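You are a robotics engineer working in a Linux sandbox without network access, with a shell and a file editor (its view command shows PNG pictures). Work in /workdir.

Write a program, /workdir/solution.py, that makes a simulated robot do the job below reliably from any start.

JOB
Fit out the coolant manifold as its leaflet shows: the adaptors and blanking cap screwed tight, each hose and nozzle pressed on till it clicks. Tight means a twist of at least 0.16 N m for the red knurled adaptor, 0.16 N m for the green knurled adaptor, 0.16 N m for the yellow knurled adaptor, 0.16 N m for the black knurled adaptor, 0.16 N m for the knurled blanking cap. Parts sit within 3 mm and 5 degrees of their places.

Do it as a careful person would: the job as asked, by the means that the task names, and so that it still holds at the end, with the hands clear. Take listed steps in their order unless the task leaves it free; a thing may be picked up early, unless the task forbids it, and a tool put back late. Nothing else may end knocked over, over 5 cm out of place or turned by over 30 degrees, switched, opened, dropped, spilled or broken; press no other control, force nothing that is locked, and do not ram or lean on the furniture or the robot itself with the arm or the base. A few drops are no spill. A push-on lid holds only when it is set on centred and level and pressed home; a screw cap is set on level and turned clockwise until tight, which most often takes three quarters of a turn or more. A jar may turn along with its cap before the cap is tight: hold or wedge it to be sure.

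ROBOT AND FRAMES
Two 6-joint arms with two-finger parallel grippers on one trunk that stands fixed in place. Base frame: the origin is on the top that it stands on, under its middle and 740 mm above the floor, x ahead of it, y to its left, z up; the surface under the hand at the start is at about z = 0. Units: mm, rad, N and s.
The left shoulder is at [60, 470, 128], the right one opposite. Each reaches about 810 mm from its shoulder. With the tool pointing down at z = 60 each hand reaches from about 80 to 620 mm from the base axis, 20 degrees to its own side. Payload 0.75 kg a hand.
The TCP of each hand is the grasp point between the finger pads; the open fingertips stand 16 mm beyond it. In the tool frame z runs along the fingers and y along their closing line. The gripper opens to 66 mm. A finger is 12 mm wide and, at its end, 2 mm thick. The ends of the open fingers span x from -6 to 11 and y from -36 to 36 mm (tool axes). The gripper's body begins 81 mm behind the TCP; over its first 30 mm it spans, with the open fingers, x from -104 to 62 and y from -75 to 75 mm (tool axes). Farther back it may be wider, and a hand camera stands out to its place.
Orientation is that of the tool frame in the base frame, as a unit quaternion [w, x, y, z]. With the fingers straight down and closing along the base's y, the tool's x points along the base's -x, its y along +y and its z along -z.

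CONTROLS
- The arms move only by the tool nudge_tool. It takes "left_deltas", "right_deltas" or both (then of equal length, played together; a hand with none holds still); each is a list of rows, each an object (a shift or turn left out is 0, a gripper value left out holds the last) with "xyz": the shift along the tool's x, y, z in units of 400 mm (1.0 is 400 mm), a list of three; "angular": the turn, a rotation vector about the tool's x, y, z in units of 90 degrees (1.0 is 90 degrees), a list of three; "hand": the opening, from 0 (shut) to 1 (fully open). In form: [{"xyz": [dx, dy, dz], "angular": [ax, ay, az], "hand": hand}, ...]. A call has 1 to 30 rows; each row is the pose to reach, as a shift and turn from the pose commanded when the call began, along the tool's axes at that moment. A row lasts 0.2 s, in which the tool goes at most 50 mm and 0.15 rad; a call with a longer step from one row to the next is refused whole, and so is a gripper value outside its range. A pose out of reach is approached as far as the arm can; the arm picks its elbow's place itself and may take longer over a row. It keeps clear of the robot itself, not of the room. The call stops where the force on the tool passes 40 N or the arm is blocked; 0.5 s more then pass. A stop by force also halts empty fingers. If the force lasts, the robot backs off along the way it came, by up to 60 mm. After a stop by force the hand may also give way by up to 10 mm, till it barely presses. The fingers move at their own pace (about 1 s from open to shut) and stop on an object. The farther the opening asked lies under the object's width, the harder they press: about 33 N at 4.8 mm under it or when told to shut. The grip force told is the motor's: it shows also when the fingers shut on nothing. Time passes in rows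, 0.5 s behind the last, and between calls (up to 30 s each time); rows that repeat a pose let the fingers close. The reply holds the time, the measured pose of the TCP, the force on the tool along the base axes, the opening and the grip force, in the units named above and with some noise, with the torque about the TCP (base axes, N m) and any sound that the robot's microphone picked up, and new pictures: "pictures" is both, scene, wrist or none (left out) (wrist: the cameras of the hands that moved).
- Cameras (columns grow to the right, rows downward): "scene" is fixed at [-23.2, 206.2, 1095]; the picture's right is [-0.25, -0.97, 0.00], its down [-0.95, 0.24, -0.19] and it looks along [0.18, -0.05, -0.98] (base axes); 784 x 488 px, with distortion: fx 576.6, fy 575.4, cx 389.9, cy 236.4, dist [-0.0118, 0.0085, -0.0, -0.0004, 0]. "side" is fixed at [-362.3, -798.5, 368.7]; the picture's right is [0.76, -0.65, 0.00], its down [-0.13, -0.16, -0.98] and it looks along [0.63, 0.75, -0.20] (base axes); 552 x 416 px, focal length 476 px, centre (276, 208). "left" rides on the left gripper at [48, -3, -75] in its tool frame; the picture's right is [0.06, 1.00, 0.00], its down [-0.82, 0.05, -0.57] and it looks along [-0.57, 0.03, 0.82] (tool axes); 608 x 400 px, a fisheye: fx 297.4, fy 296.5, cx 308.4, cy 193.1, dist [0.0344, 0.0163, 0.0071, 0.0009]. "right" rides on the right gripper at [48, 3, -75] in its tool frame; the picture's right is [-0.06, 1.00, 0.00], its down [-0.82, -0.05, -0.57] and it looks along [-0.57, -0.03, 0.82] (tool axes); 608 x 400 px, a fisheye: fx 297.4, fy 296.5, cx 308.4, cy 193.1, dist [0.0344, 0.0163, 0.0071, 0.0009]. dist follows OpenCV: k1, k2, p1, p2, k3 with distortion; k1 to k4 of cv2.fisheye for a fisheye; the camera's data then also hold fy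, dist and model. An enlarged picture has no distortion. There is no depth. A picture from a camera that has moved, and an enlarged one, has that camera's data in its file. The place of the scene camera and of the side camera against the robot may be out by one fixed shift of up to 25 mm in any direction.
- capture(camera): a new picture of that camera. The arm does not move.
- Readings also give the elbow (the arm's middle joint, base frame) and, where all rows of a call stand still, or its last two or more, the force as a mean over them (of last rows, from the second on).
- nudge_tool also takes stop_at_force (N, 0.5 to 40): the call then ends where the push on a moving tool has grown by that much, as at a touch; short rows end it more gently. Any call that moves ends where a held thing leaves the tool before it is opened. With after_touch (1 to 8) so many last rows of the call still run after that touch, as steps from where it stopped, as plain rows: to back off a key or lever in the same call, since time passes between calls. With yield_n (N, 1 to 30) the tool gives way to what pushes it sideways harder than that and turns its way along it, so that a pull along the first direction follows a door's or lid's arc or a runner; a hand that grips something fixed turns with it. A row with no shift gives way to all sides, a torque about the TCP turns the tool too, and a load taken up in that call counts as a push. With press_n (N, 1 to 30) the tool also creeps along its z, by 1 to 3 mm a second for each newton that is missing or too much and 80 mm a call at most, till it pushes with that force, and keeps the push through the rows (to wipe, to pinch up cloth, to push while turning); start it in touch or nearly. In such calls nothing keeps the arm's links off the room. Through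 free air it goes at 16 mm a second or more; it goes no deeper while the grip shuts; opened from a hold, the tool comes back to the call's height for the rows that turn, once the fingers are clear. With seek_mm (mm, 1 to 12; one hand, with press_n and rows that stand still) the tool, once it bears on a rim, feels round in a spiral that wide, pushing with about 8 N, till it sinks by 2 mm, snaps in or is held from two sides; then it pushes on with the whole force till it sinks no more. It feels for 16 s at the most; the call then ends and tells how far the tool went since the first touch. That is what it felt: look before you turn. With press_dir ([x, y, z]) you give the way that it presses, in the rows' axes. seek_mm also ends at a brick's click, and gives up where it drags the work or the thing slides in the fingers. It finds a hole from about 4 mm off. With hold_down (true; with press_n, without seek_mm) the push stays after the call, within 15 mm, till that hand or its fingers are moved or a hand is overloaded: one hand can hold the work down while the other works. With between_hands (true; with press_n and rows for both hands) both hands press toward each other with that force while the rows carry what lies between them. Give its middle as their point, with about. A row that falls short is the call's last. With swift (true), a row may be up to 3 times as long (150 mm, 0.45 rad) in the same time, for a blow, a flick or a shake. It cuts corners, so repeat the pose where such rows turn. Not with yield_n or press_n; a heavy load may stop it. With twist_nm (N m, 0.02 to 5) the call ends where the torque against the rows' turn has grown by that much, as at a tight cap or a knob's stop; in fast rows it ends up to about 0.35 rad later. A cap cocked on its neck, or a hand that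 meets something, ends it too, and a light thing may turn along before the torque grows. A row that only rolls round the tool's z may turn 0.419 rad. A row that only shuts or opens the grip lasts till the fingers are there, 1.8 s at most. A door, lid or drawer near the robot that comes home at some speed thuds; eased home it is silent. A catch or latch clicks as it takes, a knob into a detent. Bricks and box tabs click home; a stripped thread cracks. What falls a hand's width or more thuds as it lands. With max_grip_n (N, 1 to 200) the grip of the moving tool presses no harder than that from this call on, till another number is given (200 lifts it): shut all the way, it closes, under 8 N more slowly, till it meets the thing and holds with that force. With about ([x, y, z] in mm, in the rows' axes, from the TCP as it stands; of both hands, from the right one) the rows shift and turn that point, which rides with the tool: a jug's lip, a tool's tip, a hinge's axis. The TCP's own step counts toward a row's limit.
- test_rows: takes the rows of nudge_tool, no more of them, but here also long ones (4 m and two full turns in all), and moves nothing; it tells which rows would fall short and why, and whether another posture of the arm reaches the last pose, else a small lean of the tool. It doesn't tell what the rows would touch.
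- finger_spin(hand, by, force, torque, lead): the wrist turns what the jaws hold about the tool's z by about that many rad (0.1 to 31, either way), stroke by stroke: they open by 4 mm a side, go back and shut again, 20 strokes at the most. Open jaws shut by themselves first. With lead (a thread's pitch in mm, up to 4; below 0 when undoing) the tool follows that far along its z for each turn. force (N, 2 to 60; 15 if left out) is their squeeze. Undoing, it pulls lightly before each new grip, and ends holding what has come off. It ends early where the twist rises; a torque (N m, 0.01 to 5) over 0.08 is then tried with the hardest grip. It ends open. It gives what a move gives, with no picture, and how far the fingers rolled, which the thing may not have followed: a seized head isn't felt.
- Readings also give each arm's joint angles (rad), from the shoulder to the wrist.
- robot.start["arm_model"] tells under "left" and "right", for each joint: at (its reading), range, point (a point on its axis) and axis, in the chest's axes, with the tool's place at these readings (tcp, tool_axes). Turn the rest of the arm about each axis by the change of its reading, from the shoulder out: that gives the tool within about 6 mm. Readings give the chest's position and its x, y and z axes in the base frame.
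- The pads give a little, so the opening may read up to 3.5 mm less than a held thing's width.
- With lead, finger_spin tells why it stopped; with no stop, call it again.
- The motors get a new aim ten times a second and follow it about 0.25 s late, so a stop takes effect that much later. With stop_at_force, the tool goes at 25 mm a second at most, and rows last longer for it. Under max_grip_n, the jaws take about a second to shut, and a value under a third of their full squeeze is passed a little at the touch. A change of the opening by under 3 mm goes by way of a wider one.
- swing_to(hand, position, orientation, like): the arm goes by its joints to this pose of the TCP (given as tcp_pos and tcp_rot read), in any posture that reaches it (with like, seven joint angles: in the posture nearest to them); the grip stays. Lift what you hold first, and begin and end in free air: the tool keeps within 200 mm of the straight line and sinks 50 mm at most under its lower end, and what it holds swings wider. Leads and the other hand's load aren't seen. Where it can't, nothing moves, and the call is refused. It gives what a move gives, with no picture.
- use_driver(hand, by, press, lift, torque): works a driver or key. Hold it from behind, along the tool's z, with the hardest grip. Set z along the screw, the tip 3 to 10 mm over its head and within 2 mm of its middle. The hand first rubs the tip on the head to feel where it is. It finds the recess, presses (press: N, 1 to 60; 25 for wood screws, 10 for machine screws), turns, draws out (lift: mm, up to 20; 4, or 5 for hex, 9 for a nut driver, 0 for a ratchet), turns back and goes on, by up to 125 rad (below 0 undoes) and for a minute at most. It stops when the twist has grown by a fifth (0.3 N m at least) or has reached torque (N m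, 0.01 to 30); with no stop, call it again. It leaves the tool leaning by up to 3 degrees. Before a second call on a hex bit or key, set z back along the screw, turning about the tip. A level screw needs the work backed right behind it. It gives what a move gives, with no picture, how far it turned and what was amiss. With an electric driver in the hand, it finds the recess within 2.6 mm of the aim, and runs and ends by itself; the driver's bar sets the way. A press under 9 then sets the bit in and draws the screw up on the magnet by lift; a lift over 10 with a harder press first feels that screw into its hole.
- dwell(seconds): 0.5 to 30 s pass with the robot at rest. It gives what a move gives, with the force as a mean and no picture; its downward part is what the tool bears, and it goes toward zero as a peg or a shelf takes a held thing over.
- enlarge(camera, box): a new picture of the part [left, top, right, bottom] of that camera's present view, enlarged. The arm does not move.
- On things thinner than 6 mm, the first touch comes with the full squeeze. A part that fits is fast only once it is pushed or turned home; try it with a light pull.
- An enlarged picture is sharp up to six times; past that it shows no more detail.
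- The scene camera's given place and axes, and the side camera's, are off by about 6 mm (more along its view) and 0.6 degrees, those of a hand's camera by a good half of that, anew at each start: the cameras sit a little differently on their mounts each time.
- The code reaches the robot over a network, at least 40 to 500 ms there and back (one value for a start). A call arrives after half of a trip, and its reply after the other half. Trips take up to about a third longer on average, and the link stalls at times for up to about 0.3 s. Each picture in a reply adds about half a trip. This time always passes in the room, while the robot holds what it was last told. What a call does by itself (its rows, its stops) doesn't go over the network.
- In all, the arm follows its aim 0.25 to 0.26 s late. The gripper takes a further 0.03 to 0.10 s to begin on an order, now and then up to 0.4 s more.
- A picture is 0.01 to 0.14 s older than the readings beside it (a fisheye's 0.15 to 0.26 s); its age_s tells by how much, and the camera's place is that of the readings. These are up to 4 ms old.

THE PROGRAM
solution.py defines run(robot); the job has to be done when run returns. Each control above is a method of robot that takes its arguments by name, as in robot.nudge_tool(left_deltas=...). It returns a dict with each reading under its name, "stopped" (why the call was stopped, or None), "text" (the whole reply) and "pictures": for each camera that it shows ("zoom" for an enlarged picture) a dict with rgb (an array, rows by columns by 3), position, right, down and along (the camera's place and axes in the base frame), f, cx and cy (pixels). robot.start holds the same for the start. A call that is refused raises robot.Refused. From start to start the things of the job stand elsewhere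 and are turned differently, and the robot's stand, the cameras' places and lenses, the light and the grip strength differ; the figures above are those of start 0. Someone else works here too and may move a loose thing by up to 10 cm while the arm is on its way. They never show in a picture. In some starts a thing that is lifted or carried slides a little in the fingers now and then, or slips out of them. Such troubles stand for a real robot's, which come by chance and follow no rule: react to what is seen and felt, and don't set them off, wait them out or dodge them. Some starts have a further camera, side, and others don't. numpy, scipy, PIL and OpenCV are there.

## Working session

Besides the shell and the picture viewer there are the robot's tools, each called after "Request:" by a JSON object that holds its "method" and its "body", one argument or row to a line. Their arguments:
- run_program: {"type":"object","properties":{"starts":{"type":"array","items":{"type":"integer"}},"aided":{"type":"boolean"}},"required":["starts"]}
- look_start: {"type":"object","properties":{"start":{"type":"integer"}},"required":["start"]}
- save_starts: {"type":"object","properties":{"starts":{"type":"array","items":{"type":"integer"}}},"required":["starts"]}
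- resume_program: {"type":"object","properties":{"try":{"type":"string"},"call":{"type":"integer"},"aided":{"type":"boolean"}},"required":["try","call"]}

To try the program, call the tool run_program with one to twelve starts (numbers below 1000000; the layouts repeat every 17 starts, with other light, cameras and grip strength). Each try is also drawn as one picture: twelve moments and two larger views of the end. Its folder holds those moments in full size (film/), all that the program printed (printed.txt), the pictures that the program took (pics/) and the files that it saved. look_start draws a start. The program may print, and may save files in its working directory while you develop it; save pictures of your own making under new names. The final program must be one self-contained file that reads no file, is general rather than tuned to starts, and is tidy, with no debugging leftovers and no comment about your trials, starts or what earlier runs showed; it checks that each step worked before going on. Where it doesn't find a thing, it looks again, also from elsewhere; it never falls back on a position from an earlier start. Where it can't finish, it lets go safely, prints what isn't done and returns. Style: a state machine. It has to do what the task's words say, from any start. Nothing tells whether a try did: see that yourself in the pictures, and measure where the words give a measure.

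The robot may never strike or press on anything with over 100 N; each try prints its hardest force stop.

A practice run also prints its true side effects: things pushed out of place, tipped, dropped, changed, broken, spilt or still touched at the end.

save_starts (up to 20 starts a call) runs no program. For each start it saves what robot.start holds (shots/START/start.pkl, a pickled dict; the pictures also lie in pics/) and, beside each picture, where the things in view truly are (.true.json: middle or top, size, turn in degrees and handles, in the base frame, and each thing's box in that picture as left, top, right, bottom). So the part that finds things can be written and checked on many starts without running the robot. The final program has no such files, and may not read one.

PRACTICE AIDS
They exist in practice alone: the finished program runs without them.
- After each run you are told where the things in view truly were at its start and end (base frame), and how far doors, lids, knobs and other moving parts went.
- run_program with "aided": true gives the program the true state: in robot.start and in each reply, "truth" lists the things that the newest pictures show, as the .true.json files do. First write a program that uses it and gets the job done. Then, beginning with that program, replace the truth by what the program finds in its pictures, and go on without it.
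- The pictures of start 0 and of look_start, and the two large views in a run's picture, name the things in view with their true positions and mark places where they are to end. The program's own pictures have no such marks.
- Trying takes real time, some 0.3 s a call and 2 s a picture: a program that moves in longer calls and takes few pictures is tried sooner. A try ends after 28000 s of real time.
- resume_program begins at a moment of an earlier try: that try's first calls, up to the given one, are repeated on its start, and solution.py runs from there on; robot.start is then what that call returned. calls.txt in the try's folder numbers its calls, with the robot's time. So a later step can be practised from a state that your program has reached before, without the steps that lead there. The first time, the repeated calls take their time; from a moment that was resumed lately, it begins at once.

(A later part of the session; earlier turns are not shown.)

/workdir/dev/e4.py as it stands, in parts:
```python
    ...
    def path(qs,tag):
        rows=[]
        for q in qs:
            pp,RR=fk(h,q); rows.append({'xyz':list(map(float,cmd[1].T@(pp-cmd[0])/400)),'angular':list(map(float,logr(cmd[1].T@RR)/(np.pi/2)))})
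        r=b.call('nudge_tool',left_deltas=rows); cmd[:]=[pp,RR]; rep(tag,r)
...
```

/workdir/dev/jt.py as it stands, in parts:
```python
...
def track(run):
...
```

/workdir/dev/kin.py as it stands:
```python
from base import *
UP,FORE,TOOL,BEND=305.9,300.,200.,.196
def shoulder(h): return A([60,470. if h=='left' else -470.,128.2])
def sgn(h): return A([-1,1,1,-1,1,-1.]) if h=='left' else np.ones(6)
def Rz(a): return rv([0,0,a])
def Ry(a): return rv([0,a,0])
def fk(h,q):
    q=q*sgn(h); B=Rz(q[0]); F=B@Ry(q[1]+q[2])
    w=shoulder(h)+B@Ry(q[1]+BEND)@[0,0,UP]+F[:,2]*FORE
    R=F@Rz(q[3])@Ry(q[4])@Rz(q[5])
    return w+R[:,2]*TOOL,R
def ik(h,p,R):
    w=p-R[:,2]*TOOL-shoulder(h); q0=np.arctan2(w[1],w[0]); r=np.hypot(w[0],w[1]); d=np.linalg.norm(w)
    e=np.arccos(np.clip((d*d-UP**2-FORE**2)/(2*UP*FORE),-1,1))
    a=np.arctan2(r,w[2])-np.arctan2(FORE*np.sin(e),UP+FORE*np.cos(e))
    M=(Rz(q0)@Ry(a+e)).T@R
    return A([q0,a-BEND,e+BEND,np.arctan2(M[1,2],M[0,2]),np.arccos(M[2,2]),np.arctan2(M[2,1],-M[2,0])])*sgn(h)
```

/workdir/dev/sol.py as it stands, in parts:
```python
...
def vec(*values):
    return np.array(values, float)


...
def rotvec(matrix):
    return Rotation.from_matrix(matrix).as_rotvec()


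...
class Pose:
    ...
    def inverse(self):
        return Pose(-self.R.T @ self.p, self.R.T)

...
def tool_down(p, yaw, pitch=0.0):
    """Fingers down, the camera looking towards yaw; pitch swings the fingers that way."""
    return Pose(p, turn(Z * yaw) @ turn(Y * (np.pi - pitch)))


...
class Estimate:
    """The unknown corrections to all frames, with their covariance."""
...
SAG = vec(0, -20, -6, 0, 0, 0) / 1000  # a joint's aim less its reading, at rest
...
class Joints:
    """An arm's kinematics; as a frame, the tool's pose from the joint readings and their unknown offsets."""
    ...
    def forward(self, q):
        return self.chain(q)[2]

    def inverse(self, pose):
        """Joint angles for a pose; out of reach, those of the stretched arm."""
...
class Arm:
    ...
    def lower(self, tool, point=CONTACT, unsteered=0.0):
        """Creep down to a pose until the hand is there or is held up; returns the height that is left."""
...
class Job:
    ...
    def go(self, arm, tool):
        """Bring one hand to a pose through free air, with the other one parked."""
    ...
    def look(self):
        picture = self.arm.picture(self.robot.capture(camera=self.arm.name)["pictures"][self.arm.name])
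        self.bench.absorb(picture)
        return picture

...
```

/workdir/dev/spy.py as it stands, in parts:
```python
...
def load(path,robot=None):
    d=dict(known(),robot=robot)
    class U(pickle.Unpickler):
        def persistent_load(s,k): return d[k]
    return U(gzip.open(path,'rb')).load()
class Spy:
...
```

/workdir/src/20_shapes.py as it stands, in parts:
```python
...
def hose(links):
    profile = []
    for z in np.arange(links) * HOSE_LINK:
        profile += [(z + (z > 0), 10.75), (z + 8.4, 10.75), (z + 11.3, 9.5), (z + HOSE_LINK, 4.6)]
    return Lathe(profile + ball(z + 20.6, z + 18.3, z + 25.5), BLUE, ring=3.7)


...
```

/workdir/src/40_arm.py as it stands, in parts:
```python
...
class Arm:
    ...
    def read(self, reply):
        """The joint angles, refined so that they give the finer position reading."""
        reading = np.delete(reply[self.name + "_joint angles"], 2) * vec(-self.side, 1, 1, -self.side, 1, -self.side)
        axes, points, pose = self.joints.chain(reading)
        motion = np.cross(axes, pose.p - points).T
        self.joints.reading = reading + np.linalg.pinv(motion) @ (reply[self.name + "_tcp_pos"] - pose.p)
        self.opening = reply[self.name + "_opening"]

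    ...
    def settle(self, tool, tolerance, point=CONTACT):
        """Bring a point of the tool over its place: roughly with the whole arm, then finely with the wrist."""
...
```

```bash
cd /workdir && python3 - <<'P'
import sys; sys.path.insert(0,'dev')
from jt import *
np.set_printoptions(formatter=None,precision=2)
for run,lo,hi in (('023_start0',82,116),('023_start3',85,110),('023_start2',80,112),('023_start4',80,110)):
    print(run)
    for n,h,kw,r,a,q,old in track(run):
        rows=kw[h+'_deltas']
        if lo<=n<=hi and ('twist_nm' in kw or 'hand' in rows[0]): print(n,'grip' if 'hand' in rows[0] else 'roll','q5 %.2f'%q[5],'T',r[h+'_ft_torque'],'open',r[h+'_opening'],r[h+'_grasp_force'],(r['stopped'] or '')[:18])
P
sed -n '228,236p' runs/023_start4/calls.txt
cat > solution.py <<'P'
import sys; sys.path.insert(0,'/workdir/dev')
from sol import *
def run(robot):
    h='left'; J=Joints(Estimate(),vec(60,470,128.2)); r=robot.start
    def show(tag,r): print(tag,r[h+'_tcp_pos'],r[h+'_force'],r[h+'_opening'],[l for l in r['text'].split('\n') if 'heard' in l or 'stopped' in l])
    q=np.delete(r[h+'_joint angles'],2)*vec(-1,1,1,-1,1,-1); z0=r[h+'_tcp_pos'][2]
    for k in range(14):
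        d=J.forward(q).inverse()@J.forward(q+vec(0,-.008,0,0,0,0))
        r=robot.nudge_tool(left_deltas=[{'xyz':(d.p/400).tolist(),'angular':(rotvec(d.R)/(np.pi/2)).tolist()}]); show(k,r)
        if r[h+'_tcp_pos'][2]-z0>20 or r[h+'_force'][2]<-22: break
P
```

```text
023_start0
82 grip q5 -2.61 T [0.17, 0.14, 0.04] open 24.8 32.8 
83 roll q5 2.58 T [0.05, -0.02, 0.03] open 24.8 33.1 
84 grip q5 2.58 T [-0.15, -0.07, 0.01] open 37.9 0.1 
88 grip q5 -2.59 T [0.2, 0.11, -0.03] open 24.8 34.0 
89 roll q5 2.59 T [0.08, 0.24, 0.05] open 24.8 32.6 
90 grip q5 2.60 T [0.16, 0.12, 0.03] open 37.7 0.0 
92 grip q5 -2.59 T [0.09, 0.07, -0.04] open 24.8 32.9 
93 roll q5 2.60 T [-0.09, 0.07, 0.06] open 24.8 33.3 
94 grip q5 2.60 T [0.13, 0.12, 0.04] open 37.7 0.0 
103 grip q5 -2.60 T [-0.12, -0.07, 0.03] open 24.8 32.6 
104 roll q5 0.89 T [-0.16, -0.09, -0.14] open 24.7 32.9 stopped in row 12 
105 roll q5 1.63 T [-0.17, -0.02, 0.32] open 25.0 32.9 
106 grip q5 1.67 T [0.19, 0.11, 0.0] open 38.1 0.1 
113 grip q5 -2.61 T [0.07, -0.05, -0.07] open 24.8 32.5 
114 roll q5 -1.05 T [-0.12, -0.08, 0.04] open 0.0 25.6 stopped in row 6 (
115 grip q5 -1.05 T [-0.18, -0.09, -0.02] open 38.1 0.0 
023_start3
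85 grip q5 -2.60 T [0.11, 0.09, 0.02] open 24.8 26.9 
86 roll q5 2.58 T [-0.01, 0.21, 0.06] open 24.8 27.1 
87 grip q5 2.58 T [-0.1, -0.05, 0.02] open 38.7 0.1 
91 grip q5 -2.59 T [0.18, 0.19, -0.01] open 24.6 26.7 
92 roll q5 2.60 T [0.17, 0.26, 0.07] open 24.6 27.0 
93 grip q5 2.60 T [-0.04, -0.01, 0.01] open 37.6 0.1 
101 grip q5 -2.60 T [-0.05, -0.08, -0.03] open 24.9 27.3 
102 roll q5 2.58 T [0.25, 0.21, 0.05] open 24.9 27.2 
103 grip q5 2.58 T [-0.11, 0.0, 0.01] open 38.0 0.1 
107 grip q5 -2.59 T [-0.09, -0.23, 0.02] open 24.9 26.8 
108 roll q5 1.07 T [0.17, 0.07, -0.19] open 24.4 26.3 stopped in row 12 
109 roll q5 1.26 T [-0.43, -0.42, -0.19] open 23.3 27.1 stopped in row 3 (
110 grip q5 1.25 T [-0.08, -0.04, -0.01] open 38.3 0.1 
023_start2
88 grip q5 -2.60 T [-0.18, -0.27, -0.02] open 24.5 33.1 
89 roll q5 2.59 T [0.15, 0.12, 0.04] open 24.5 33.1 
90 grip q5 2.60 T [-0.09, 0.02, 0.0] open 38.5 0.0 
95 grip q5 -2.62 T [-0.18, -0.07, 0.02] open 24.5 33.4 
96 roll q5 2.58 T [0.2, 0.27, 0.04] open 24.1 33.6 
97 grip q5 2.58 T [-0.09, 0.01, 0.03] open 38.2 0.0 
104 grip q5 -2.62 T [-0.11, -0.06, -0.03] open 24.1 33.0 
105 roll q5 2.59 T [0.28, 0.18, -0.02] open 24.1 32.8 
106 grip q5 2.59 T [0.17, 0.1, -0.04] open 38.2 0.0 
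023_start4
80 grip q5 -2.59 T [0.14, 0.16, -0.02] open 42.0 0.0 
87 grip q5 -2.60 T [0.04, 0.09, 0.0] open 24.8 33.3 
88 roll q5 2.59 T [0.37, 0.17, 0.03] open 24.8 33.3 
89 grip q5 2.60 T [0.01, -0.07, -0.04] open 37.8 0.1 
93 grip q5 -2.60 T [0.01, 0.09, 0.04] open 24.8 33.2 
94 roll q5 2.59 T [0.15, 0.09, 0.01] open 24.8 32.9 
95 grip q5 2.60 T [-0.07, -0.1, -0.02] open 37.8 0.1 
99 grip q5 -2.61 T [0.22, -0.02, 0.0] open 24.4 33.3 
100 roll q5 2.58 T [0.25, 0.23, 0.07] open 24.1 32.8 
101 grip q5 2.59 T [0.16, 0.12, 0.02] open 38.2 0.1 
105 grip q5 -2.61 T [0.03, 0.15, 0.03] open 24.1 33.3 
106 roll q5 0.87 T [-0.2, -0.13, -0.32] open 23.7 33.2 stopped in row 12 
107 roll q5 1.33 T [-0.52, -0.32, -0.28] open 21.6 32.8 stopped in row 3 (
108 grip q5 1.29 T [0.21, 0.09, -0.03] open 37.8 0.1 
109 grip q5 1.29 T [0.18, 0.07, -0.01] open 37.8 0.0 
228 370.4 s nudge_tool
229 371.3 s nudge_tool
230 372.2 s nudge_tool
231 373.1 s nudge_tool
232 373.9 s nudge_tool
233 374.8 s nudge_tool
234 377.9 s nudge_tool
235 381.0 s nudge_tool
236 384.1 s nudge_tool
```

Request:
{"method": "resume_program", "body": {
  "try": "023_start4",
  "call": 236,
  "aided": true
}}

```text
start 4: the program ran to its end; ended at 397 s after 14 calls; force stops 0; side effects: ch red nozzle is still touched; picture: runs/024_start4/film.png
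truly, at the start (base frame, mm): red knurled adaptor middle [363.0, 338.0, 28.0], turned -31.0 degrees; longest hose middle [455.0, -158.0, 60.0], turned -90.0 degrees; cone nozzle middle [427.0, -263.0, 18.0], turned -32.0 degrees; green knurled adaptor middle [412.0, 90.0, 16.0], turned 125.0 degrees; medium hose middle [350.0, -180.0, 42.0], turned -103.0 degrees; needle nozzle middle [477.0, 10.0, 25.0], turned -9.0 degrees; yellow knurled adaptor middle [270.0, 120.0, 16.0], turned -92.0 degrees; short hose middle [247.0, -48.0, 22.0], turned 66.0 degrees; flare nozzle middle [176.0, -205.0, 18.0], turned 87.0 degrees; black knurled adaptor middle [260.0, 18.0, 16.0], turned -46.0 degrees; long hose middle [516.0, -224.0, 39.0], turned -102.0 degrees; stub nozzle middle [394.0, -2.0, 12.0], turned 9.0 degrees; knurled blanking cap middle [198.0, 172.0, 9.0], turned -33.0 degrees; hose board middle [365.0, -188.0, 10.0], turned -90.0 degrees; fittings board middle [356.0, 282.0, 9.0], turned -86.0 degrees; coolant header leaflet middle [612.0, 17.0, 133.0], turned -89.0 degrees
truly, at the end (base frame, mm): red knurled adaptor middle [335.0, 128.0, 58.0], turned -42.0 degrees; longest hose middle [334.0, 129.0, 135.0], turned -64.0 degrees; cone nozzle middle [333.0, 131.0, 193.0], turned 7.0 degrees; green knurled adaptor middle [412.0, 90.0, 16.0], turned 125.0 degrees; medium hose middle [350.0, -180.0, 42.0], turned -103.0 degrees; needle nozzle middle [477.0, 10.0, 25.0], turned -9.0 degrees; yellow knurled adaptor middle [270.0, 120.0, 16.0], turned -92.0 degrees; short hose middle [247.0, -48.0, 22.0], turned 66.0 degrees; flare nozzle middle [176.0, -205.0, 18.0], turned 87.0 degrees; black knurled adaptor middle [260.0, 18.0, 16.0], turned -46.0 degrees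; long hose middle [516.0, -224.0, 39.0], turned -102.0 degrees; stub nozzle middle [394.0, -2.0, 12.0], turned 9.0 degrees; knurled blanking cap middle [198.0, 172.0, 9.0], turned -33.0 degrees; fittings board middle [356.0, 282.0, 9.0], turned -86.0 degrees; blue spacer middle [290.0, -465.0, 20.0], turned -90.0 degrees; red spacer middle [290.0, -385.0, 21.0], turned -90.0 degrees
0 [338.1, 120.5, 166.5] [2.9, -2.8, 18.2] 20.6 []
1 [338.0, 120.7, 166.5] [-0.3, 0.4, 12.8] 20.6 []
2 [337.9, 120.8, 166.6] [0.7, -0.3, 9.4] 20.6 []
3 [337.1, 121.5, 166.6] [3.5, -5.8, 8.1] 20.6 []
4 [337.0, 121.7, 166.7] [4.8, -5.4, 6.4] 20.6 []
5 [336.8, 122.4, 166.9] [5.2, -5.4, 4.6] 20.6 []
6 [336.4, 122.9, 167.1] [6.2, -7.7, 2.5] 20.6 []
7 [336.0, 123.3, 167.2] [2.9, -5.7, -2.5] 20.6 []
8 [335.5, 124.4, 172.6] [5.4, -6.2, 1.0] 20.6 []
9 [335.6, 124.7, 175.0] [4.9, -6.5, -0.4] 20.6 []
10 [334.0, 125.2, 177.5] [3.4, -5.4, -1.0] 20.6 []
11 [334.0, 125.5, 181.6] [3.7, -4.2, -0.7] 20.6 []
12 [333.7, 126.1, 185.8] [3.4, -4.7, -0.7] 20.6 []
13 [333.5, 126.2, 189.6] [4.2, -6.6, 0.6] 20.6 []
```

```bash
cd /workdir
ls runs/023_start2/state* runs/023_start4/state*
cat > dev/raw.py <<'P'
# bare joint-space helper for experiments on resumed tries
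import sys; sys.path.insert(0,'/workdir/dev')
from sol import *
np.set_printoptions(precision=2,suppress=True,linewidth=200)
class Raw:
    def __init__(s,robot,h,r=None):
        s.robot,s.h=robot,h; s.side=1 if h=='left' else -1; s.J=Joints(Estimate(),vec(60,470*s.side,128.2)); s.r=r or robot.start; s.p0=s.p
    @property
    def q(s): return np.delete(s.r[s.h+'_joint angles'],2)*vec(-s.side,1,1,-s.side,1,-s.side)
    @property
    def p(s): return np.array(s.r[s.h+'_tcp_pos'])
    @property
    def F(s): return np.array(s.r[s.h+'_force'])
    @property
    def pose(s): return s.J.forward(s.q)
    def call(s,rows,tag='',**kw):
        s.r=s.robot.nudge_tool(**{s.h+'_deltas':rows},**kw); s.heard=' '.join(l for l in s.r['text'].split('\n') if 'heard' in l)
        if tag is not None: s.show(tag)
    def show(s,tag): print(tag,s.p-s.p0,'F',s.F,'T',np.array(s.r[s.h+'_ft_torque']),s.r[s.h+'_opening'],s.heard,(s.r['stopped'] or '')[:50])
    def joints(s,dq,tag=''):
        d=s.pose.inverse()@s.J.forward(s.q+vec(*dq)/1000); s.call([{'xyz':(d.p/400).tolist(),'angular':(rotvec(d.R)/(np.pi/2)).tolist()}],tag)
    def shift(s,v,tag='',n=1,**kw):
        d=s.pose.R.T@vec(*v); s.call([{'xyz':(d/400*(k+1)/n).tolist()} for k in range(n)],tag,**kw)
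    def press(s,f,tag='',n=8,**kw): s.call([{}]*n,tag,press_n=f,press_dir=(s.pose.R.T@-Z).tolist(),**kw)
    def grip(s,o,tag='',**kw): s.call([{'hand':o/66}]*2,tag,**kw)
P
cat > solution.py <<'P'
import sys; sys.path.insert(0,'/workdir/dev')
from raw import *
def run(robot):
    a=Raw(robot,'left')
    for rise in (1,3,6,12):
        a.joints((0,-55,0,0,0,0),None)
        while a.p[2]-a.p0[2]<rise: a.joints((0,-5,0,0,0,0),None)
        a.show('up')
        a.joints((0,25,0,0,0,0),None)
        for k in range(16):
            a.joints((0,6,0,0,0,0),None)
            if a.heard: a.show(k)
            if a.F[2]>14: break
        a.show('down')
P
```

```text
runs/023_start2/state0038.gz
runs/023_start2/state0121.gz
runs/023_start2/state0170.gz
runs/023_start2/state0225.gz
runs/023_start4/state0041.gz
runs/023_start4/state0111.gz
runs/023_start4/state0162.gz
runs/023_start4/state0194.gz
runs/023_start4/state0241.gz
```

Request:
{"method": "resume_program", "body": {
  "try": "023_start4",
  "call": 236
}}

```text
start 4: the program ran to its end; ended at 430 s after 51 calls; force stops 0; side effects: ch red nozzle is still touched; picture: runs/025_start4/film.png
truly, at the start (base frame, mm): red knurled adaptor middle [363.0, 338.0, 28.0], turned -31.0 degrees; longest hose middle [455.0, -158.0, 60.0], turned -90.0 degrees; cone nozzle middle [427.0, -263.0, 18.0], turned -32.0 degrees; green knurled adaptor middle [412.0, 90.0, 16.0], turned 125.0 degrees; medium hose middle [350.0, -180.0, 42.0], turned -103.0 degrees; needle nozzle middle [477.0, 10.0, 25.0], turned -9.0 degrees; yellow knurled adaptor middle [270.0, 120.0, 16.0], turned -92.0 degrees; short hose middle [247.0, -48.0, 22.0], turned 66.0 degrees; flare nozzle middle [176.0, -205.0, 18.0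], turned 87.0 degrees; black knurled adaptor middle [260.0, 18.0, 16.0], turned -46.0 degrees; long hose middle [516.0, -224.0, 39.0], turned -102.0 degrees; stub nozzle middle [394.0, -2.0, 12.0], turned 9.0 degrees; knurled blanking cap middle [198.0, 172.0, 9.0], turned -33.0 degrees; hose board middle [365.0, -188.0, 10.0], turned -90.0 degrees; fittings board middle [356.0, 282.0, 9.0], turned -86.0 degrees; coolant header leaflet middle [612.0, 17.0, 133.0], turned -89.0 degrees
truly, at the end (base frame, mm): red knurled adaptor middle [335.0, 128.0, 58.0], turned -42.0 degrees; longest hose middle [337.0, 127.0, 112.0], turned -64.0 degrees; cone nozzle middle [339.0, 126.0, 170.0], turned 7.0 degrees; green knurled adaptor middle [412.0, 90.0, 16.0], turned 125.0 degrees; medium hose middle [350.0, -180.0, 42.0], turned -103.0 degrees; needle nozzle middle [477.0, 10.0, 25.0], turned -9.0 degrees; yellow knurled adaptor middle [270.0, 120.0, 16.0], turned -92.0 degrees; short hose middle [247.0, -48.0, 22.0], turned 66.0 degrees; flare nozzle middle [176.0, -205.0, 18.0], turned 87.0 degrees; black knurled adaptor middle [260.0, 18.0, 16.0], turned -46.0 degrees; long hose middle [516.0, -224.0, 39.0], turned -102.0 degrees; stub nozzle middle [394.0, -2.0, 12.0], turned 9.0 degrees; knurled blanking cap middle [198.0, 172.0, 9.0], turned -33.0 degrees; fittings board middle [356.0, 282.0, 9.0], turned -86.0 degrees; blue spacer middle [290.0, -465.0, 20.0], turned -90.0 degrees; red spacer middle [290.0, -385.0, 21.0], turned -90.0 degrees
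up [-3.5  4.6  1.2] F [ 4.  -5.7  1.5] T [ 0.02 -0.07 -0.04] 20.6  
down [-1.9  3.1  0. ] F [-2.8  4.5 14.1] T [-0.06  0.05 -0.01] 20.6  
up [-3.   3.8  4.8] F [ 4.4 -6.4 -0.7] T [-0.11 -0.21 -0.03] 20.6  
down [-1.5  2.9 -0.2] F [-0.1  1.9 15.2] T [0.13 0.15 0.01] 20.6  
up [-3.5  4.2  8.7] F [ 4.9 -7.4  0.9] T [ 0.07 -0.08 -0.01] 20.6  
down [-1.2  2.5  0. ] F [-3.5  3.  15.6] T [0.04 0.12 0.03] 20.6  
up [-4.   6.3 13.8] F [ 2.5 -3.7 -1.4] T [0.06 0.05 0.02] 20.6  
down [-0.5  2.3 -0.3] F [-2.5  4.4 16.1] T [-0.08  0.15  0.03] 20.6
```

```bash
cd /workdir && cat > solution.py <<'P'
import sys; sys.path.insert(0,'/workdir/dev')
from raw import *
import spy
def run(robot):
    s=spy.Spy(robot); job,_=spy.load('/workdir/runs/023_start2/state0170.gz',s); b=job.bench; arm=b.arms[0]; hose=b.parts['longest hose']; job.part=None
    tool=lambda h: tool_down(hose.pose.p+Z*h,-0.9)
    job.go(arm,tool(135)); arm.grip(45); arm.settle(tool(135),1.5); job.look(); arm.settle(tool(86),1); job.look(); arm.settle(tool(86),.4)
    a=Raw(s,'left',s.moves[-1][3]); a.grip(0,'grip')
    def truth():
        s.capture(camera='left'); t=s.truth['longest hose']; print('   hose',t['centre'],t['tilt'])
    truth()
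    for k in range(20):
        a.joints((0,0,0,0,5,0),f'push{k}')
        if 'pop' in a.heard: break
    truth()
    a.joints((0,0,0,0,-5*k-5,0),'back'); truth()
    a.press(12,'press',12); truth()
    a.grip(40,'open'); truth()
    a.joints((0,-40,0,0,0,0),'relax'); a.grip(0,'shut'); a.press(12,'press',12); truth()
P
```

```text
(no output)
```

Request:
{"method": "resume_program", "body": {
  "try": "023_start2",
  "call": 170,
  "aided": true
}}

```text
start 2: the program ran to its end; ended at 324 s after 48 calls; force stops 0; side effects: ch red hose is still touched; picture: runs/026_start2/film.png
truly, at the start (base frame, mm): red knurled adaptor middle [334.0, 344.0, 16.0], turned -76.0 degrees; longest hose middle [452.0, -210.0, 60.0], turned -94.0 degrees; cone nozzle middle [251.0, -72.0, 18.0], turned 135.0 degrees; green knurled adaptor middle [458.0, 35.0, 16.0], turned -23.0 degrees; medium hose middle [177.0, -225.0, 30.0], turned -131.0 degrees; needle nozzle middle [475.0, -282.0, 37.0], turned 143.0 degrees; yellow knurled adaptor middle [266.0, 112.0, 16.0], turned -97.0 degrees; short hose middle [270.0, -119.0, 22.0], turned -50.0 degrees; flare nozzle middle [488.0, 98.0, 18.0], turned -127.0 degrees; black knurled adaptor middle [180.0, -67.0, 16.0], turned -166.0 degrees; long hose middle [507.0, -93.0, 39.0], turned 161.0 degrees; stub nozzle middle [371.0, -16.0, 12.0], turned -19.0 degrees; knurled blanking cap middle [298.0, 238.0, 21.0], turned -96.0 degrees; hose board middle [361.0, -234.0, 10.0], turned -94.0 degrees; fittings board middle [346.0, 236.0, 9.0], turned -86.0 degrees; coolant header leaflet middle [629.0, 20.0, 133.0], turned -90.0 degrees
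truly, at the end (base frame, mm): red knurled adaptor middle [335.0, 128.0, 58.0], turned -107.0 degrees; longest hose middle [335.0, 128.0, 113.0], turned -69.0 degrees; cone nozzle middle [251.0, -72.0, 18.0], turned 135.0 degrees; green knurled adaptor middle [458.0, 35.0, 16.0], turned -23.0 degrees; medium hose middle [177.0, -225.0, 30.0], turned -131.0 degrees; needle nozzle middle [473.0, -282.0, 37.0], turned 143.0 degrees; yellow knurled adaptor middle [266.0, 112.0, 16.0], turned -97.0 degrees; short hose middle [270.0, -119.0, 22.0], turned -50.0 degrees; flare nozzle middle [488.0, 98.0, 18.0], turned -127.0 degrees; black knurled adaptor middle [180.0, -67.0, 16.0], turned -166.0 degrees; long hose middle [507.0, -93.0, 39.0], turned 161.0 degrees; stub nozzle middle [371.0, -16.0, 12.0], turned -19.0 degrees; knurled blanking cap middle [298.0, 238.0, 21.0], turned -96.0 degrees; fittings board middle [346.0, 236.0, 9.0], turned -86.0 degrees; blue spacer middle [290.0, -465.0, 20.0], turned -90.0 degrees; red spacer middle [290.0, -385.0, 21.0], turned -90.0 degrees
grip [-0.5  0.   0. ] F [-2.2  2.7  0.8] T [-0.2 -0.1  0. ] 18.7 heard: pop 
   hose [335.0, 128.0, 113.0] 0
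push0 [-0.5  0.  -0.1] F [ 1.  -0.7  0.7] T [-0.1 -0.   0. ] 18.7  
push1 [-0.5  0.  -0.1] F [ 0.8 -0.6 -0.6] T [-0.1 -0.3 -0. ] 18.7  
push2 [-1.8  1.4 -0.1] F [-1.3  1.5 -0.2] T [-0.2 -0.2 -0. ] 18.7  
push3 [-1.8  1.5 -0.1] F [ 0.4 -0.7  0.1] T [-0.3 -0.2  0. ] 18.7  
push4 [-2.7  2.2 -0.2] F [ 0.9 -1.5 -0.7] T [0.1 0.1 0. ] 18.7 heard: snap 
push5 [-2.7  2.1 -0.2] F [ 0.3 -1.6 -0.5] T [-0.2 -0.1  0. ] 18.7  
push6 [-2.7  2.1 -0.2] F [ 3.1 -4.4 -0.2] T [-0.2 -0.1 -0. ] 18.7  
push7 [-2.7  2.2 -0.2] F [ 3.6 -3.4 -0.3] T [-0.3 -0.4 -0. ] 18.7  
push8 [-2.7  2.2 -0.2] F [ 5.  -7.5  0.2] T [-0.2 -0.3 -0. ] 18.7  
push9 [-2.7  2.2 -0.2] F [ 7.5 -8.5 -0.6] T [-0.3 -0.4 -0. ] 18.7  
push10 [-2.9  2.4 -0.2] F [ 7.1 -8.3 -1.3] T [-0.4 -0.3 -0. ] 18.7  
push11 [-2.9  2.4 -0.2] F [  9.8 -12.1  -0.6] T [-0.2 -0.3 -0. ] 18.7  
push12 [-3.   2.6 -0.2] F [  8.3 -11.7  -2.8] T [-0.4 -0.3 -0. ] 18.7  
push13 [-3.1  2.6 -0.2] F [ 12.7 -13.3  -1.8] T [-0.4 -0.3 -0.1] 18.7  
push14 [-3.4  3.  -0.1] F [ 11.3 -14.3  -4.4] T [-0.3 -0.4 -0.1] 18.7  
push15 [-3.5  3.1 -0.1] F [ 12.  -15.   -3.5] T [-0.3 -0.3 -0.1] 18.7  
push16 [-3.5  3.1 -0.1] F [ 15.7 -19.3  -0.8] T [-0.3 -0.3 -0.1] 18.7  
push17 [-3.9  4.   0.1] F [ 12.5 -17.1  -4.2] T [-0.3 -0.4 -0.1] 18.7  
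push18 [-4.1  4.3  0.2] F [ 13.3 -17.   -1.5] T [-0.3 -0.5 -0.1] 18.7  
push19 [-4.1  4.4  0.2] F [ 15.6 -20.    0.3] T [-0.3 -0.4 -0.1] 18.7  
   hose [333.0, 130.0, 113.0] 3
back [-1.2  1.6  0.2] F [ 0.9 -0.5  8.6] T [ 0.3  0.2 -0. ] 18.7  
   hose [335.0, 128.0, 113.0] 0
press [-1.1  1.8  0.1] F [-1.6  2.2 14.5] T [ 0.3  0.1 -0.1] 18.4  
   hose [335.0, 128.0, 113.0] 0
open [-0.1  0.3 -4.3] F [-1.1  0.5  1.9] T [ 0.2  0.1 -0. ] 39.6  
   hose [335.0, 128.0, 113.0] 0
relax [0.1 0.1 2.9] F [ 5.3 -7.   1.3] T [ 0.1  0.  -0.1] 39.6  
shut [0.  0.1 2.7] F [ 5.9 -6.5  0.2] T [ 0.1  0.1 -0. ] 18.7  
press [0.2 0.3 2.5] F [ 0.8  1.3 15. ] T [ 0.3  0.2 -0.1] 18.4  
   hose [335.0, 128.0, 113.0] 0
```

```bash
cd /workdir && cat > solution.py <<'P'
import sys; sys.path.insert(0,'/workdir/dev')
from raw import *
import spy
def run(robot):
    s=spy.Spy(robot); job,_=spy.load('/workdir/runs/023_start2/state0170.gz',s); b=job.bench; arm=b.arms[0]; hose=b.parts['longest hose']; job.part=None
    tool=lambda h: tool_down(hose.pose.p+Z*h,-0.9)
    job.go(arm,tool(135)); arm.grip(45); arm.settle(tool(135),1.5); job.look(); arm.settle(tool(86),1); job.look(); arm.settle(tool(86),.4)
    a=Raw(s,'left',s.moves[-1][3]); a.grip(27,'narrow')
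    def truth():
        s.capture(camera='left'); t=s.truth['longest hose']; print('   hose',t['centre'],t['tilt'],t.get('turned',t.get('turn')))
    print('one finger pushes')
    for k in range(16):
        a.joints((0,0,0,5,0,0),f'push{k}')
        if 'pop' in a.heard: break
    truth()
    a.joints((0,0,0,-5*k-5,0,0),'back'); truth()
    for k in range(4):
        a.grip(0,'shut'); truth()
        a.press(6,'press',6)
        a.grip(30,'open'); a.joints((0,-25,0,0,0,0),None); arm.read(a.r); arm.aim=arm.joints.reading+SAG; arm.settle(tool(86),.4); a.r=s.moves[-1][3]
    truth()
P
```

```text
(no output)
```

Request:
{"method": "resume_program", "body": {
  "try": "023_start2",
  "call": 170,
  "aided": true
}}

```text
start 2: the program ran to its end; ended at 343 s after 69 calls; force stops 0; side effects: none; picture: runs/027_start2/film.png
truly, at the start (base frame, mm): red knurled adaptor middle [334.0, 344.0, 16.0], turned -76.0 degrees; longest hose middle [452.0, -210.0, 60.0], turned -94.0 degrees; cone nozzle middle [251.0, -72.0, 18.0], turned 135.0 degrees; green knurled adaptor middle [458.0, 35.0, 16.0], turned -23.0 degrees; medium hose middle [177.0, -225.0, 30.0], turned -131.0 degrees; needle nozzle middle [475.0, -282.0, 37.0], turned 143.0 degrees; yellow knurled adaptor middle [266.0, 112.0, 16.0], turned -97.0 degrees; short hose middle [270.0, -119.0, 22.0], turned -50.0 degrees; flare nozzle middle [488.0, 98.0, 18.0], turned -127.0 degrees; black knurled adaptor middle [180.0, -67.0, 16.0], turned -166.0 degrees; long hose middle [507.0, -93.0, 39.0], turned 161.0 degrees; stub nozzle middle [371.0, -16.0, 12.0], turned -19.0 degrees; knurled blanking cap middle [298.0, 238.0, 21.0], turned -96.0 degrees; hose board middle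 [361.0, -234.0, 10.0], turned -94.0 degrees; fittings board middle [346.0, 236.0, 9.0], turned -86.0 degrees; coolant header leaflet middle [629.0, 20.0, 133.0], turned -90.0 degrees
truly, at the end (base frame, mm): red knurled adaptor middle [335.0, 128.0, 58.0], turned -107.0 degrees; longest hose middle [335.0, 128.0, 113.0], turned -73.0 degrees; cone nozzle middle [251.0, -72.0, 18.0], turned 135.0 degrees; green knurled adaptor middle [458.0, 35.0, 16.0], turned -23.0 degrees; medium hose middle [177.0, -225.0, 30.0], turned -131.0 degrees; needle nozzle middle [473.0, -282.0, 37.0], turned 143.0 degrees; yellow knurled adaptor middle [266.0, 112.0, 16.0], turned -97.0 degrees; short hose middle [270.0, -119.0, 22.0], turned -50.0 degrees; flare nozzle middle [488.0, 98.0, 18.0], turned -127.0 degrees; black knurled adaptor middle [180.0, -67.0, 16.0], turned -166.0 degrees; long hose middle [507.0, -93.0, 39.0], turned 161.0 degrees; stub nozzle middle [371.0, -16.0, 12.0], turned -19.0 degrees; knurled blanking cap middle [298.0, 238.0, 21.0], turned -96.0 degrees; fittings board middle [346.0, 236.0, 9.0], turned -86.0 degrees; blue spacer middle [290.0, -465.0, 20.0], turned -90.0 degrees; red spacer middle [290.0, -385.0, 21.0], turned -90.0 degrees
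narrow [-0.6  1.   0. ] F [-2.5  3.4 -1.2] T [-0.1 -0.2 -0. ] 27.0  
one finger pushes
push0 [-0.5  1.5  0. ] F [-1.3  3.1 -1.5] T [-0.2 -0.1  0. ] 27.0  
push1 [-0.7  1.5  0. ] F [-4.5  5.1 -1.6] T [-0.2 -0.1 -0. ] 27.0  
push2 [ 0.7  2.8 -0.4] F [-4.1  4.2 -1.7] T [-0.2 -0.  -0. ] 27.0  
push3 [ 0.7  2.8 -0.4] F [-3.3  4.6 -1.3] T [-0.2 -0.   0. ] 27.0  
push4 [ 1.9  2.4 -0.6] F [ 1.4 -2.6  2. ] T [0.1 0.2 0. ] 27.0  
push5 [ 1.9  2.4 -0.6] F [ 0.  -0.3  0.5] T [-0.1  0.1  0.1] 27.0  
push6 [ 1.9  2.4 -0.7] F [-1.5 -0.5  0.6] T [-0.1  0.1  0. ] 27.0  
push7 [ 1.9  2.4 -0.7] F [-2.   1.8  0.4] T [-0.2  0.   0.1] 27.0  
push8 [ 5.1  5.1 -0.5] F [-0.9 -0.6  0.8] T [-0.1  0.   0. ] 27.0 heard: pop 
   hose [337.0, 130.0, 113.0] 4 None
back [-0.4  0.4 -0.5] F [ 1.5 -2.   1.2] T [ 0.1 -0.  -0. ] 27.0  
   hose [335.0, 128.0, 113.0] 0 None
shut [-1.3  0.1 -0.8] F [ 0.9 -1.3  0.6] T [-0.  -0.1 -0. ] 18.7  
   hose [334.0, 128.0, 113.0] 1 None
press [-0.6  0.2 -0.9] F [-0.4  0.6  8. ] T [ 0.  -0.1 -0. ] 18.7 heard: snap 
open [-0.6  0.2 -1.1] F [0.3 0.9 1.4] T [ 0.1 -0.1 -0. ] 29.5  
shut [ 0.5 -0.9 -0.1] F [ 3.4 -4.   0.6] T [-0.1  0.1 -0. ] 18.7  
   hose [335.0, 128.0, 113.0] 0 None
press [ 0.7 -0.9 -0.2] F [ 2.9 -2.   8.4] T [0.2 0.3 0. ] 18.7  
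open [ 0.7 -1.2 -1.9] F [ 2.  -2.3  1.4] T [0.1 0.2 0. ] 29.5  
shut [-0.6  0.7  1.7] F [ 3.3 -3.9  0.1] T [-0.2 -0.2 -0. ] 18.7  
   hose [335.0, 128.0, 113.0] 0 None
press [-0.4  0.6  1.5] F [ 2.8 -3.1  9.7] T [ 0.3  0.2 -0. ] 18.7 heard: snap 
open [-0.2  0.9  0.5] F [-0.9 -0.1  1.1] T [0.  0.1 0. ] 29.5  
shut [ 0.7 -1.2  6.3] F [-1.5  2.   2.1] T [ 0.2  0.1 -0. ] 18.4  
   hose [335.0, 128.0, 113.0] 0 None
press [ 0.8 -1.4  6.2] F [-5.1  6.8  5.4] T [-0.  -0.1 -0.1] 18.4  
open [ 1.9 -2.4  5.7] F [-0.9  0.2  2.3] T [ 0.1  0.2 -0. ] 30.6  
   hose [335.0, 128.0, 113.0] 0 None
```

```bash
cd /workdir && cat runs/027_start2/log.txt | cut -c1-150; python3 dev/jt.py 027_start2 36 69 | cut -c1-170; grep -n -i "pull\|snap" dev/mech.py | head -20; for r in 016 017 018 019; do echo == $r; tail -25 runs/${r}_start5/printed.txt | cut -c1-170; done
```

```text
[25 304]    reply None heard: pop
[31 308]    reply None heard: snap
[50 326]    reply None heard: snap
== 016
    [1.047, 0.675, 0.0, 1.087, -0.058, 1.354, 1.091] ["left joints allow a turn about the tool's z of: [4.014, -1.92]"]
[2] spin t=38 tcp [336.6  14.6  67.5] tilt [ 1.  -1.6] F [-0.3, 3.1, 0.7] T [-0.15, -0.04, -0.01] op 40.3 0.2 None fingers rolled: 3.002 | strokes: 2 ([335.0, 16.0, 61.0]
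    [1.049, 0.677, 0.0, 1.096, -0.059, 1.339, -1.902] []
[4] spin t=73 tcp [335.8  15.4  64.6] tilt [ 0.9 -1.1] F [4.2, -6.5, 0.1] T [0.09, 0.1, 0.04] op 59.3 0.0 None fingers rolled: 3.002 | strokes: 3 ([335.0, 16.0, 60.0], 0,
    [1.051, 0.679, 0.0, 1.101, -0.061, 1.337, -2.222] []
[6] spin t=136 tcp [334.   15.4  67.7] tilt [ 0.7 -0.7] F [1.3, -3.7, 0.2] T [0.06, 0.07, 0.0] op 65.5 0.0 None fingers rolled: 3.002 | strokes: 4 ([335.0, 16.0, 60.0], 0
    [1.052, 0.679, 0.0, 1.093, -0.063, 1.354, -2.035] []
[8] spin t=170 tcp [336.3  15.2  72.3] tilt [ 0.4 -0.7] F [-2.3, 3.7, 0.4] T [-0.05, -0.02, 0.01] op 60.2 0.0 None fingers rolled: 3.002 | strokes: 3 ([335.0, 16.0, 59.0]
    [1.047, 0.684, 0.0, 1.068, -0.058, 1.377, -1.845] []
[10] spin t=199 tcp [335.1  15.8  72.8] tilt [1.5 0.5] F [3.3, -6.4, 3.0] T [0.06, 0.28, 0.11] op 24.8 13.4 the arm has no room for the strokes fingers rolled: 0.925 | st
    [1.059, 0.684, 0.0, 1.065, -0.086, 1.388, -3.039] []
[12] spin t=241 tcp [336.2  14.6  76.3] tilt [1.8 0.2] F [0.2, 0.0, -0.3] T [-0.16, -0.09, -0.01] op 58.7 0.0 None fingers rolled: 3.002 | strokes: 4 ([335.0, 16.0, 58.0]
    [1.059, 0.684, 0.0, 1.054, -0.089, 1.393, -2.646] []
[14] spin t=260 tcp [335.5  12.3  79. ] tilt [ 1.7 -0.1] F [-0.9, 1.7, 0.5] T [-0.09, -0.03, 0.01] op 13.8 16.0 the grip shut on nothing fingers rolled: 0.0 | strokes: 0 
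    [1.061, 0.686, 0.0, 1.042, -0.082, 1.4, -0.557] []
== 017
(2, 0) 0 0 [338.0, 17.0, 71.0] 0 -> [342.0, 16.0, 66.0] 13 [342.7  15.5  74.1] None 
(0, 2) 0 0 [335.0, 19.0, 69.0] 14 -> [335.0, 19.0, 69.0] 13 [335.7  17.5  77.3] None 
(-3, 0) 0 0 [332.0, 15.0, 70.0] 13 -> [334.0, 12.0, 69.0] 10 [334.5  11.4  77. ] None 
(0, -3) 0 0 [335.0, 13.0, 69.0] 11 -> [337.0, 12.0, 68.0] 10 [337.8  11.3  76.5] None 
(0, 4) 0 0 [335.0, 22.0, 69.0] 11 -> [337.0, 18.0, 67.0] 10 [337.8  17.5  76.1] None 
(0, 0) 4 0 [336.0, 15.0, 69.0] 15 -> [338.0, 15.0, 62.0] 14 [339.7  14.4  70.6] None 
(0, 0) -7 0 [335.0, 18.0, 68.0] 4 -> [335.0, 16.0, 62.0] 0 [335.5  15.3  70. ] None 
(0, 4) 0 5 [335.0, 21.0, 70.0] 7 -> [335.0, 16.0, 62.0] 0 [336.4  15.3  67.8] None chest axes: [[1.0, 0.0, 0.0001], [0.0, 1.0, 0.0], [-0.0001, 0.0, 1.0]]
(-5, 0) 0 6 [329.0, 15.0, 70.0] 0 -> [333.0, 11.0, 67.0] 1 [334.   10.6  73. ] None chest axes: [[1.0, 0.0, 0.0001], [0.0, 1.0, 0.0], [-0.0001, 0.0, 1.0]]
== 018
[2] roll -2.59 t=33 tcp [335.8  15.5  69.6] tilt [ 0.6 -1.2] F [1.2, -0.3, 10.0] T [0.22, 0.19, 0.05] op 25.0 33.2 None  ([335.0, 16.0, 61.0], 0, 90.0)
[4] back t=39 tcp [337.2  14.8  67.3] tilt [ 0.9 -1.3] F [-3.5, 4.4, 0.8] T [-0.16, -0.01, 0.05] op 36.0 0.0 None  None
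[7] roll -2.58 t=45 tcp [336.8  14.8  65.5] tilt [ 0.8 -1.4] F [-2.9, 4.4, 4.5] T [0.05, 0.16, 0.02] op 24.8 32.9 None  ([335.0, 16.0, 60.0], 0, 156.0)
[9] back t=51 tcp [337.3  15.3  60.6] tilt [ 0.9 -1.1] F [-2.1, 0.2, 1.2] T [0.14, 0.1, 0.02] op 35.9 0.1 None  None
[12] roll -2.59 t=56 tcp [336.4  15.   58.9] tilt [ 0.6 -1.2] F [-2.3, 1.7, 6.9] T [0.13, 0.17, 0.03] op 24.1 32.8 None  ([335.0, 16.0, 59.0], 0, -137.0)
[14] back t=62 tcp [338.   14.5  55.6] tilt [ 1.  -1.2] F [1.2, -1.3, 1.6] T [0.09, 0.09, 0.02] op 36.0 0.0 None  None
[17] roll -2.36 t=67 tcp [337.9  14.6  54.1] tilt [ 0.8 -1.3] F [2.6, -3.0, -0.4] T [0.05, -0.01, -0.16] op 24.1 32.4 stopped in row 15 (left hand): the torque grew by th
[20] shut 1.00 t=74 tcp [337.1  15.   54.5] tilt [ 0.6 -1.2] F [-1.2, 2.2, -0.8] T [-0.17, -0.12, 0.03] op 24.7 33.0 None  None
[22] roll 0.84 t=76 tcp [336.8  15.1  54.3] tilt [ 0.6 -1.3] F [-3.5, 5.9, 1.1] T [-0.18, -0.13, -0.09] op 24.1 33.0 stopped in row 5 (left hand): the torque grew by the 
[25] shut 1.00 t=81 tcp [336.4  15.   54.3] tilt [ 0.6 -1.2] F [2.7, -6.1, 5.0] T [0.39, 0.24, 0.02] op 24.7 32.3 None  None
[27] roll 0.81 t=84 tcp [336.6  14.9  54.5] tilt [ 0.5 -1.4] F [-4.4, 6.3, -0.1] T [-0.2, -0.17, -0.04] op 24.1 33.5 stopped in row 6 (left hand): the torque grew by the 
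[30] shut 1.00 t=88 tcp [336.8  14.9  54.6] tilt [ 0.5 -1.3] F [-0.2, 0.8, 0.2] T [-0.05, 0.12, 0.02] op 24.7 32.7 None  None
[32] roll 0.08 t=96 tcp [334.   18.7  53.6] tilt [-0.1 -0.5] F [-7.1, 10.3, 1.5] T [-0.18, 0.03, 0.62] op 24.0 33.1 None  ([335.0, 16.0, 58.0], 0, -59.0)
== 019
(2, 0) 0 [336.0, 124.0, 97.0] 0 -> [335.0, 124.0, 86.0] 0 [-0.3, 0.8, 4.4] -> [335.0, 124.0, 86.0] 0 None
(0, 3) 0 [334.0, 128.0, 95.0] 1 -> [335.0, 125.0, 86.0] 1 [-0.7, -0.2, 4.9] -> [335.0, 124.0, 86.0] 1 None
(-3, 0) 0 [330.0, 124.0, 96.0] 1 -> [332.0, 121.0, 95.0] 1 [1.0, -1.4, 6.4] -> [333.0, 121.0, 95.0] 1 None
(0, -4) 0 [334.0, 121.0, 97.0] 0 -> [336.0, 119.0, 95.0] 0 [0.6, -0.9, 3.7] -> [336.0, 118.0, 95.0] 0 None
(5, 0) 0 [339.0, 126.0, 96.0] 2 -> [342.0, 123.0, 94.0] 3 [-0.7, -0.3, 5.7] -> [345.0, 123.0, 93.0] 11 None
(0, 0) 6 [332.0, 124.0, 97.0] 17 -> [332.0, 123.0, 97.0] 17 [0.0, 0.4, 4.9] -> [332.0, 122.0, 96.0] 14 None
(0, 0) -10 [334.0, 125.0, 97.0] 2 -> [336.0, 122.0, 94.0] 2 [-1.5, 1.8, 5.3] -> [336.0, 122.0, 93.0] 2 NoneTraceback (most recent call last):
  File "/workdir/dev/jt.py", line 17, in <module>
    for n,h,kw,r,a,q,old in track(sys.argv[1]):
                            ~~~~~^^^^^^^^^^^^^
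  File "/workdir/dev/jt.py", line 6, in track
    M=pickle.load(open(f'/workdir/runs/{run}/moves.pkl','rb')); aim={}; out=[]
                  ~~~~^^^^^^^^^^^^^^^^^^^^^^^^^^^^^^^^^^^^^^^
FileNotFoundError: [Errno 2] No such file or directory: '/workdir/runs/027_start2/moves.pkl'
```

```bash
cd /workdir && cat >> dev/raw.py <<'P'
    def until(s,dq,test,tag,most=24):
        z=[]
        for k in range(most):
            s.joints(dq,None); z.append(round(s.F[2]))
            if s.heard: s.show(f'   {tag} step{k}')
            if test(): break
        s.show(f'{tag} n{k+1}')
    def pull(s,f=10,tag='pull'):
        z=s.p[2]; s.until((0,-8,0,0,0,0),lambda: s.F[2]<-f or s.p[2]-z>6,tag)
    def push(s,f=8,tag='push'): s.until((0,8,0,0,0,0),lambda: s.F[2]>f,tag)
P
cat > solution.py <<'P'
import sys; sys.path.insert(0,'/workdir/dev')
from raw import *
def run(robot):
    a=Raw(robot,'right'); a.show('start')
    a.pull(24); a.push()
    print([t for t in robot.capture(camera='right')['truth'] if 'longest' in t['name']])
    a.until((0,0,0,6,0,0),lambda: np.hypot(*a.F[:2])>16 or a.heard,'side',12); a.until((0,0,0,-6,0,0),lambda: np.linalg.norm((a.p-a.p0)[:2])<1 or a.heard,'back',8)
    a.pull(); a.push()
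    for k in range(2):
        a.joints((0,-20,0,0,0,0),None); a.grip(30,'open'); a.grip(0,'shut'); a.pull(); a.push()
P
```

```text
(no output)
```

Request:
{"method": "resume_program", "body": {
  "try": "023_start4",
  "call": 154,
  "aided": true
}}

```text
start 4: the program crashed; ended at 265 s after 0 calls; force stops 0; side effects: ch red hose is still touched; picture: runs/028_start4/film.png
truly, at the start (base frame, mm): red knurled adaptor middle [363.0, 338.0, 28.0], turned -31.0 degrees; longest hose middle [455.0, -158.0, 60.0], turned -90.0 degrees; cone nozzle middle [427.0, -263.0, 18.0], turned -32.0 degrees; green knurled adaptor middle [412.0, 90.0, 16.0], turned 125.0 degrees; medium hose middle [350.0, -180.0, 42.0], turned -103.0 degrees; needle nozzle middle [477.0, 10.0, 25.0], turned -9.0 degrees; yellow knurled adaptor middle [270.0, 120.0, 16.0], turned -92.0 degrees; short hose middle [247.0, -48.0, 22.0], turned 66.0 degrees; flare nozzle middle [176.0, -205.0, 18.0], turned 87.0 degrees; black knurled adaptor middle [260.0, 18.0, 16.0], turned -46.0 degrees; long hose middle [516.0, -224.0, 39.0], turned -102.0 degrees; stub nozzle middle [394.0, -2.0, 12.0], turned 9.0 degrees; knurled blanking cap middle [198.0, 172.0, 9.0], turned -33.0 degrees; hose board middle [365.0, -188.0, 10.0], turned -90.0 degrees; fittings board middle [356.0, 282.0, 9.0], turned -86.0 degrees; coolant header leaflet middle [612.0, 17.0, 133.0], turned -89.0 degrees
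truly, at the end (base frame, mm): red knurled adaptor middle [335.0, 128.0, 58.0], turned -42.0 degrees; longest hose middle [335.0, 128.0, 113.0], turned -64.0 degrees; cone nozzle middle [427.0, -263.0, 18.0], turned -32.0 degrees; green knurled adaptor middle [412.0, 90.0, 16.0], turned 125.0 degrees; medium hose middle [350.0, -180.0, 42.0], turned -103.0 degrees; needle nozzle middle [477.0, 10.0, 25.0], turned -9.0 degrees; yellow knurled adaptor middle [270.0, 120.0, 16.0], turned -92.0 degrees; short hose middle [247.0, -48.0, 22.0], turned 66.0 degrees; flare nozzle middle [176.0, -205.0, 18.0], turned 87.0 degrees; black knurled adaptor middle [260.0, 18.0, 16.0], turned -46.0 degrees; long hose middle [516.0, -224.0, 39.0], turned -102.0 degrees; stub nozzle middle [394.0, -2.0, 12.0], turned 9.0 degrees; knurled blanking cap middle [198.0, 172.0, 9.0], turned -33.0 degrees; fittings board middle [356.0, 282.0, 9.0], turned -86.0 degrees; coolant header leaflet middle [612.0, 17.0, 133.0], turned -89.0 degrees; address label middle [238.0, 650.0, 75.0], turned -90.0 degrees
Traceback (most recent call last):
  File "solution.py", line 4, in run
    a=Raw(robot,'right'); a.show('start')
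                          ~~~~~~^^^^^^^^^
  File "/workdir/dev/raw.py", line 19, in show
    def show(s,tag): print(tag,s.p-s.p0,'F',s.F,'T',np.array(s.r[s.h+'_ft_torque']),s.r[s.h+'_opening'],s.heard,(s.r['stopped'] or '')[:50])
                                                                                                        ^^^^^^^
AttributeError: 'Raw' object has no attribute 'heard'
```

```bash
cd /workdir && sed -i 's/s.p0=s.p$/s.p0=s.p; s.heard=""/' dev/raw.py && grep -n "p0=" dev/raw.py | cut -c1-60
```

```text
7:        s.robot,s.h=robot,h; s.side=1 if h=='left' else -1
```

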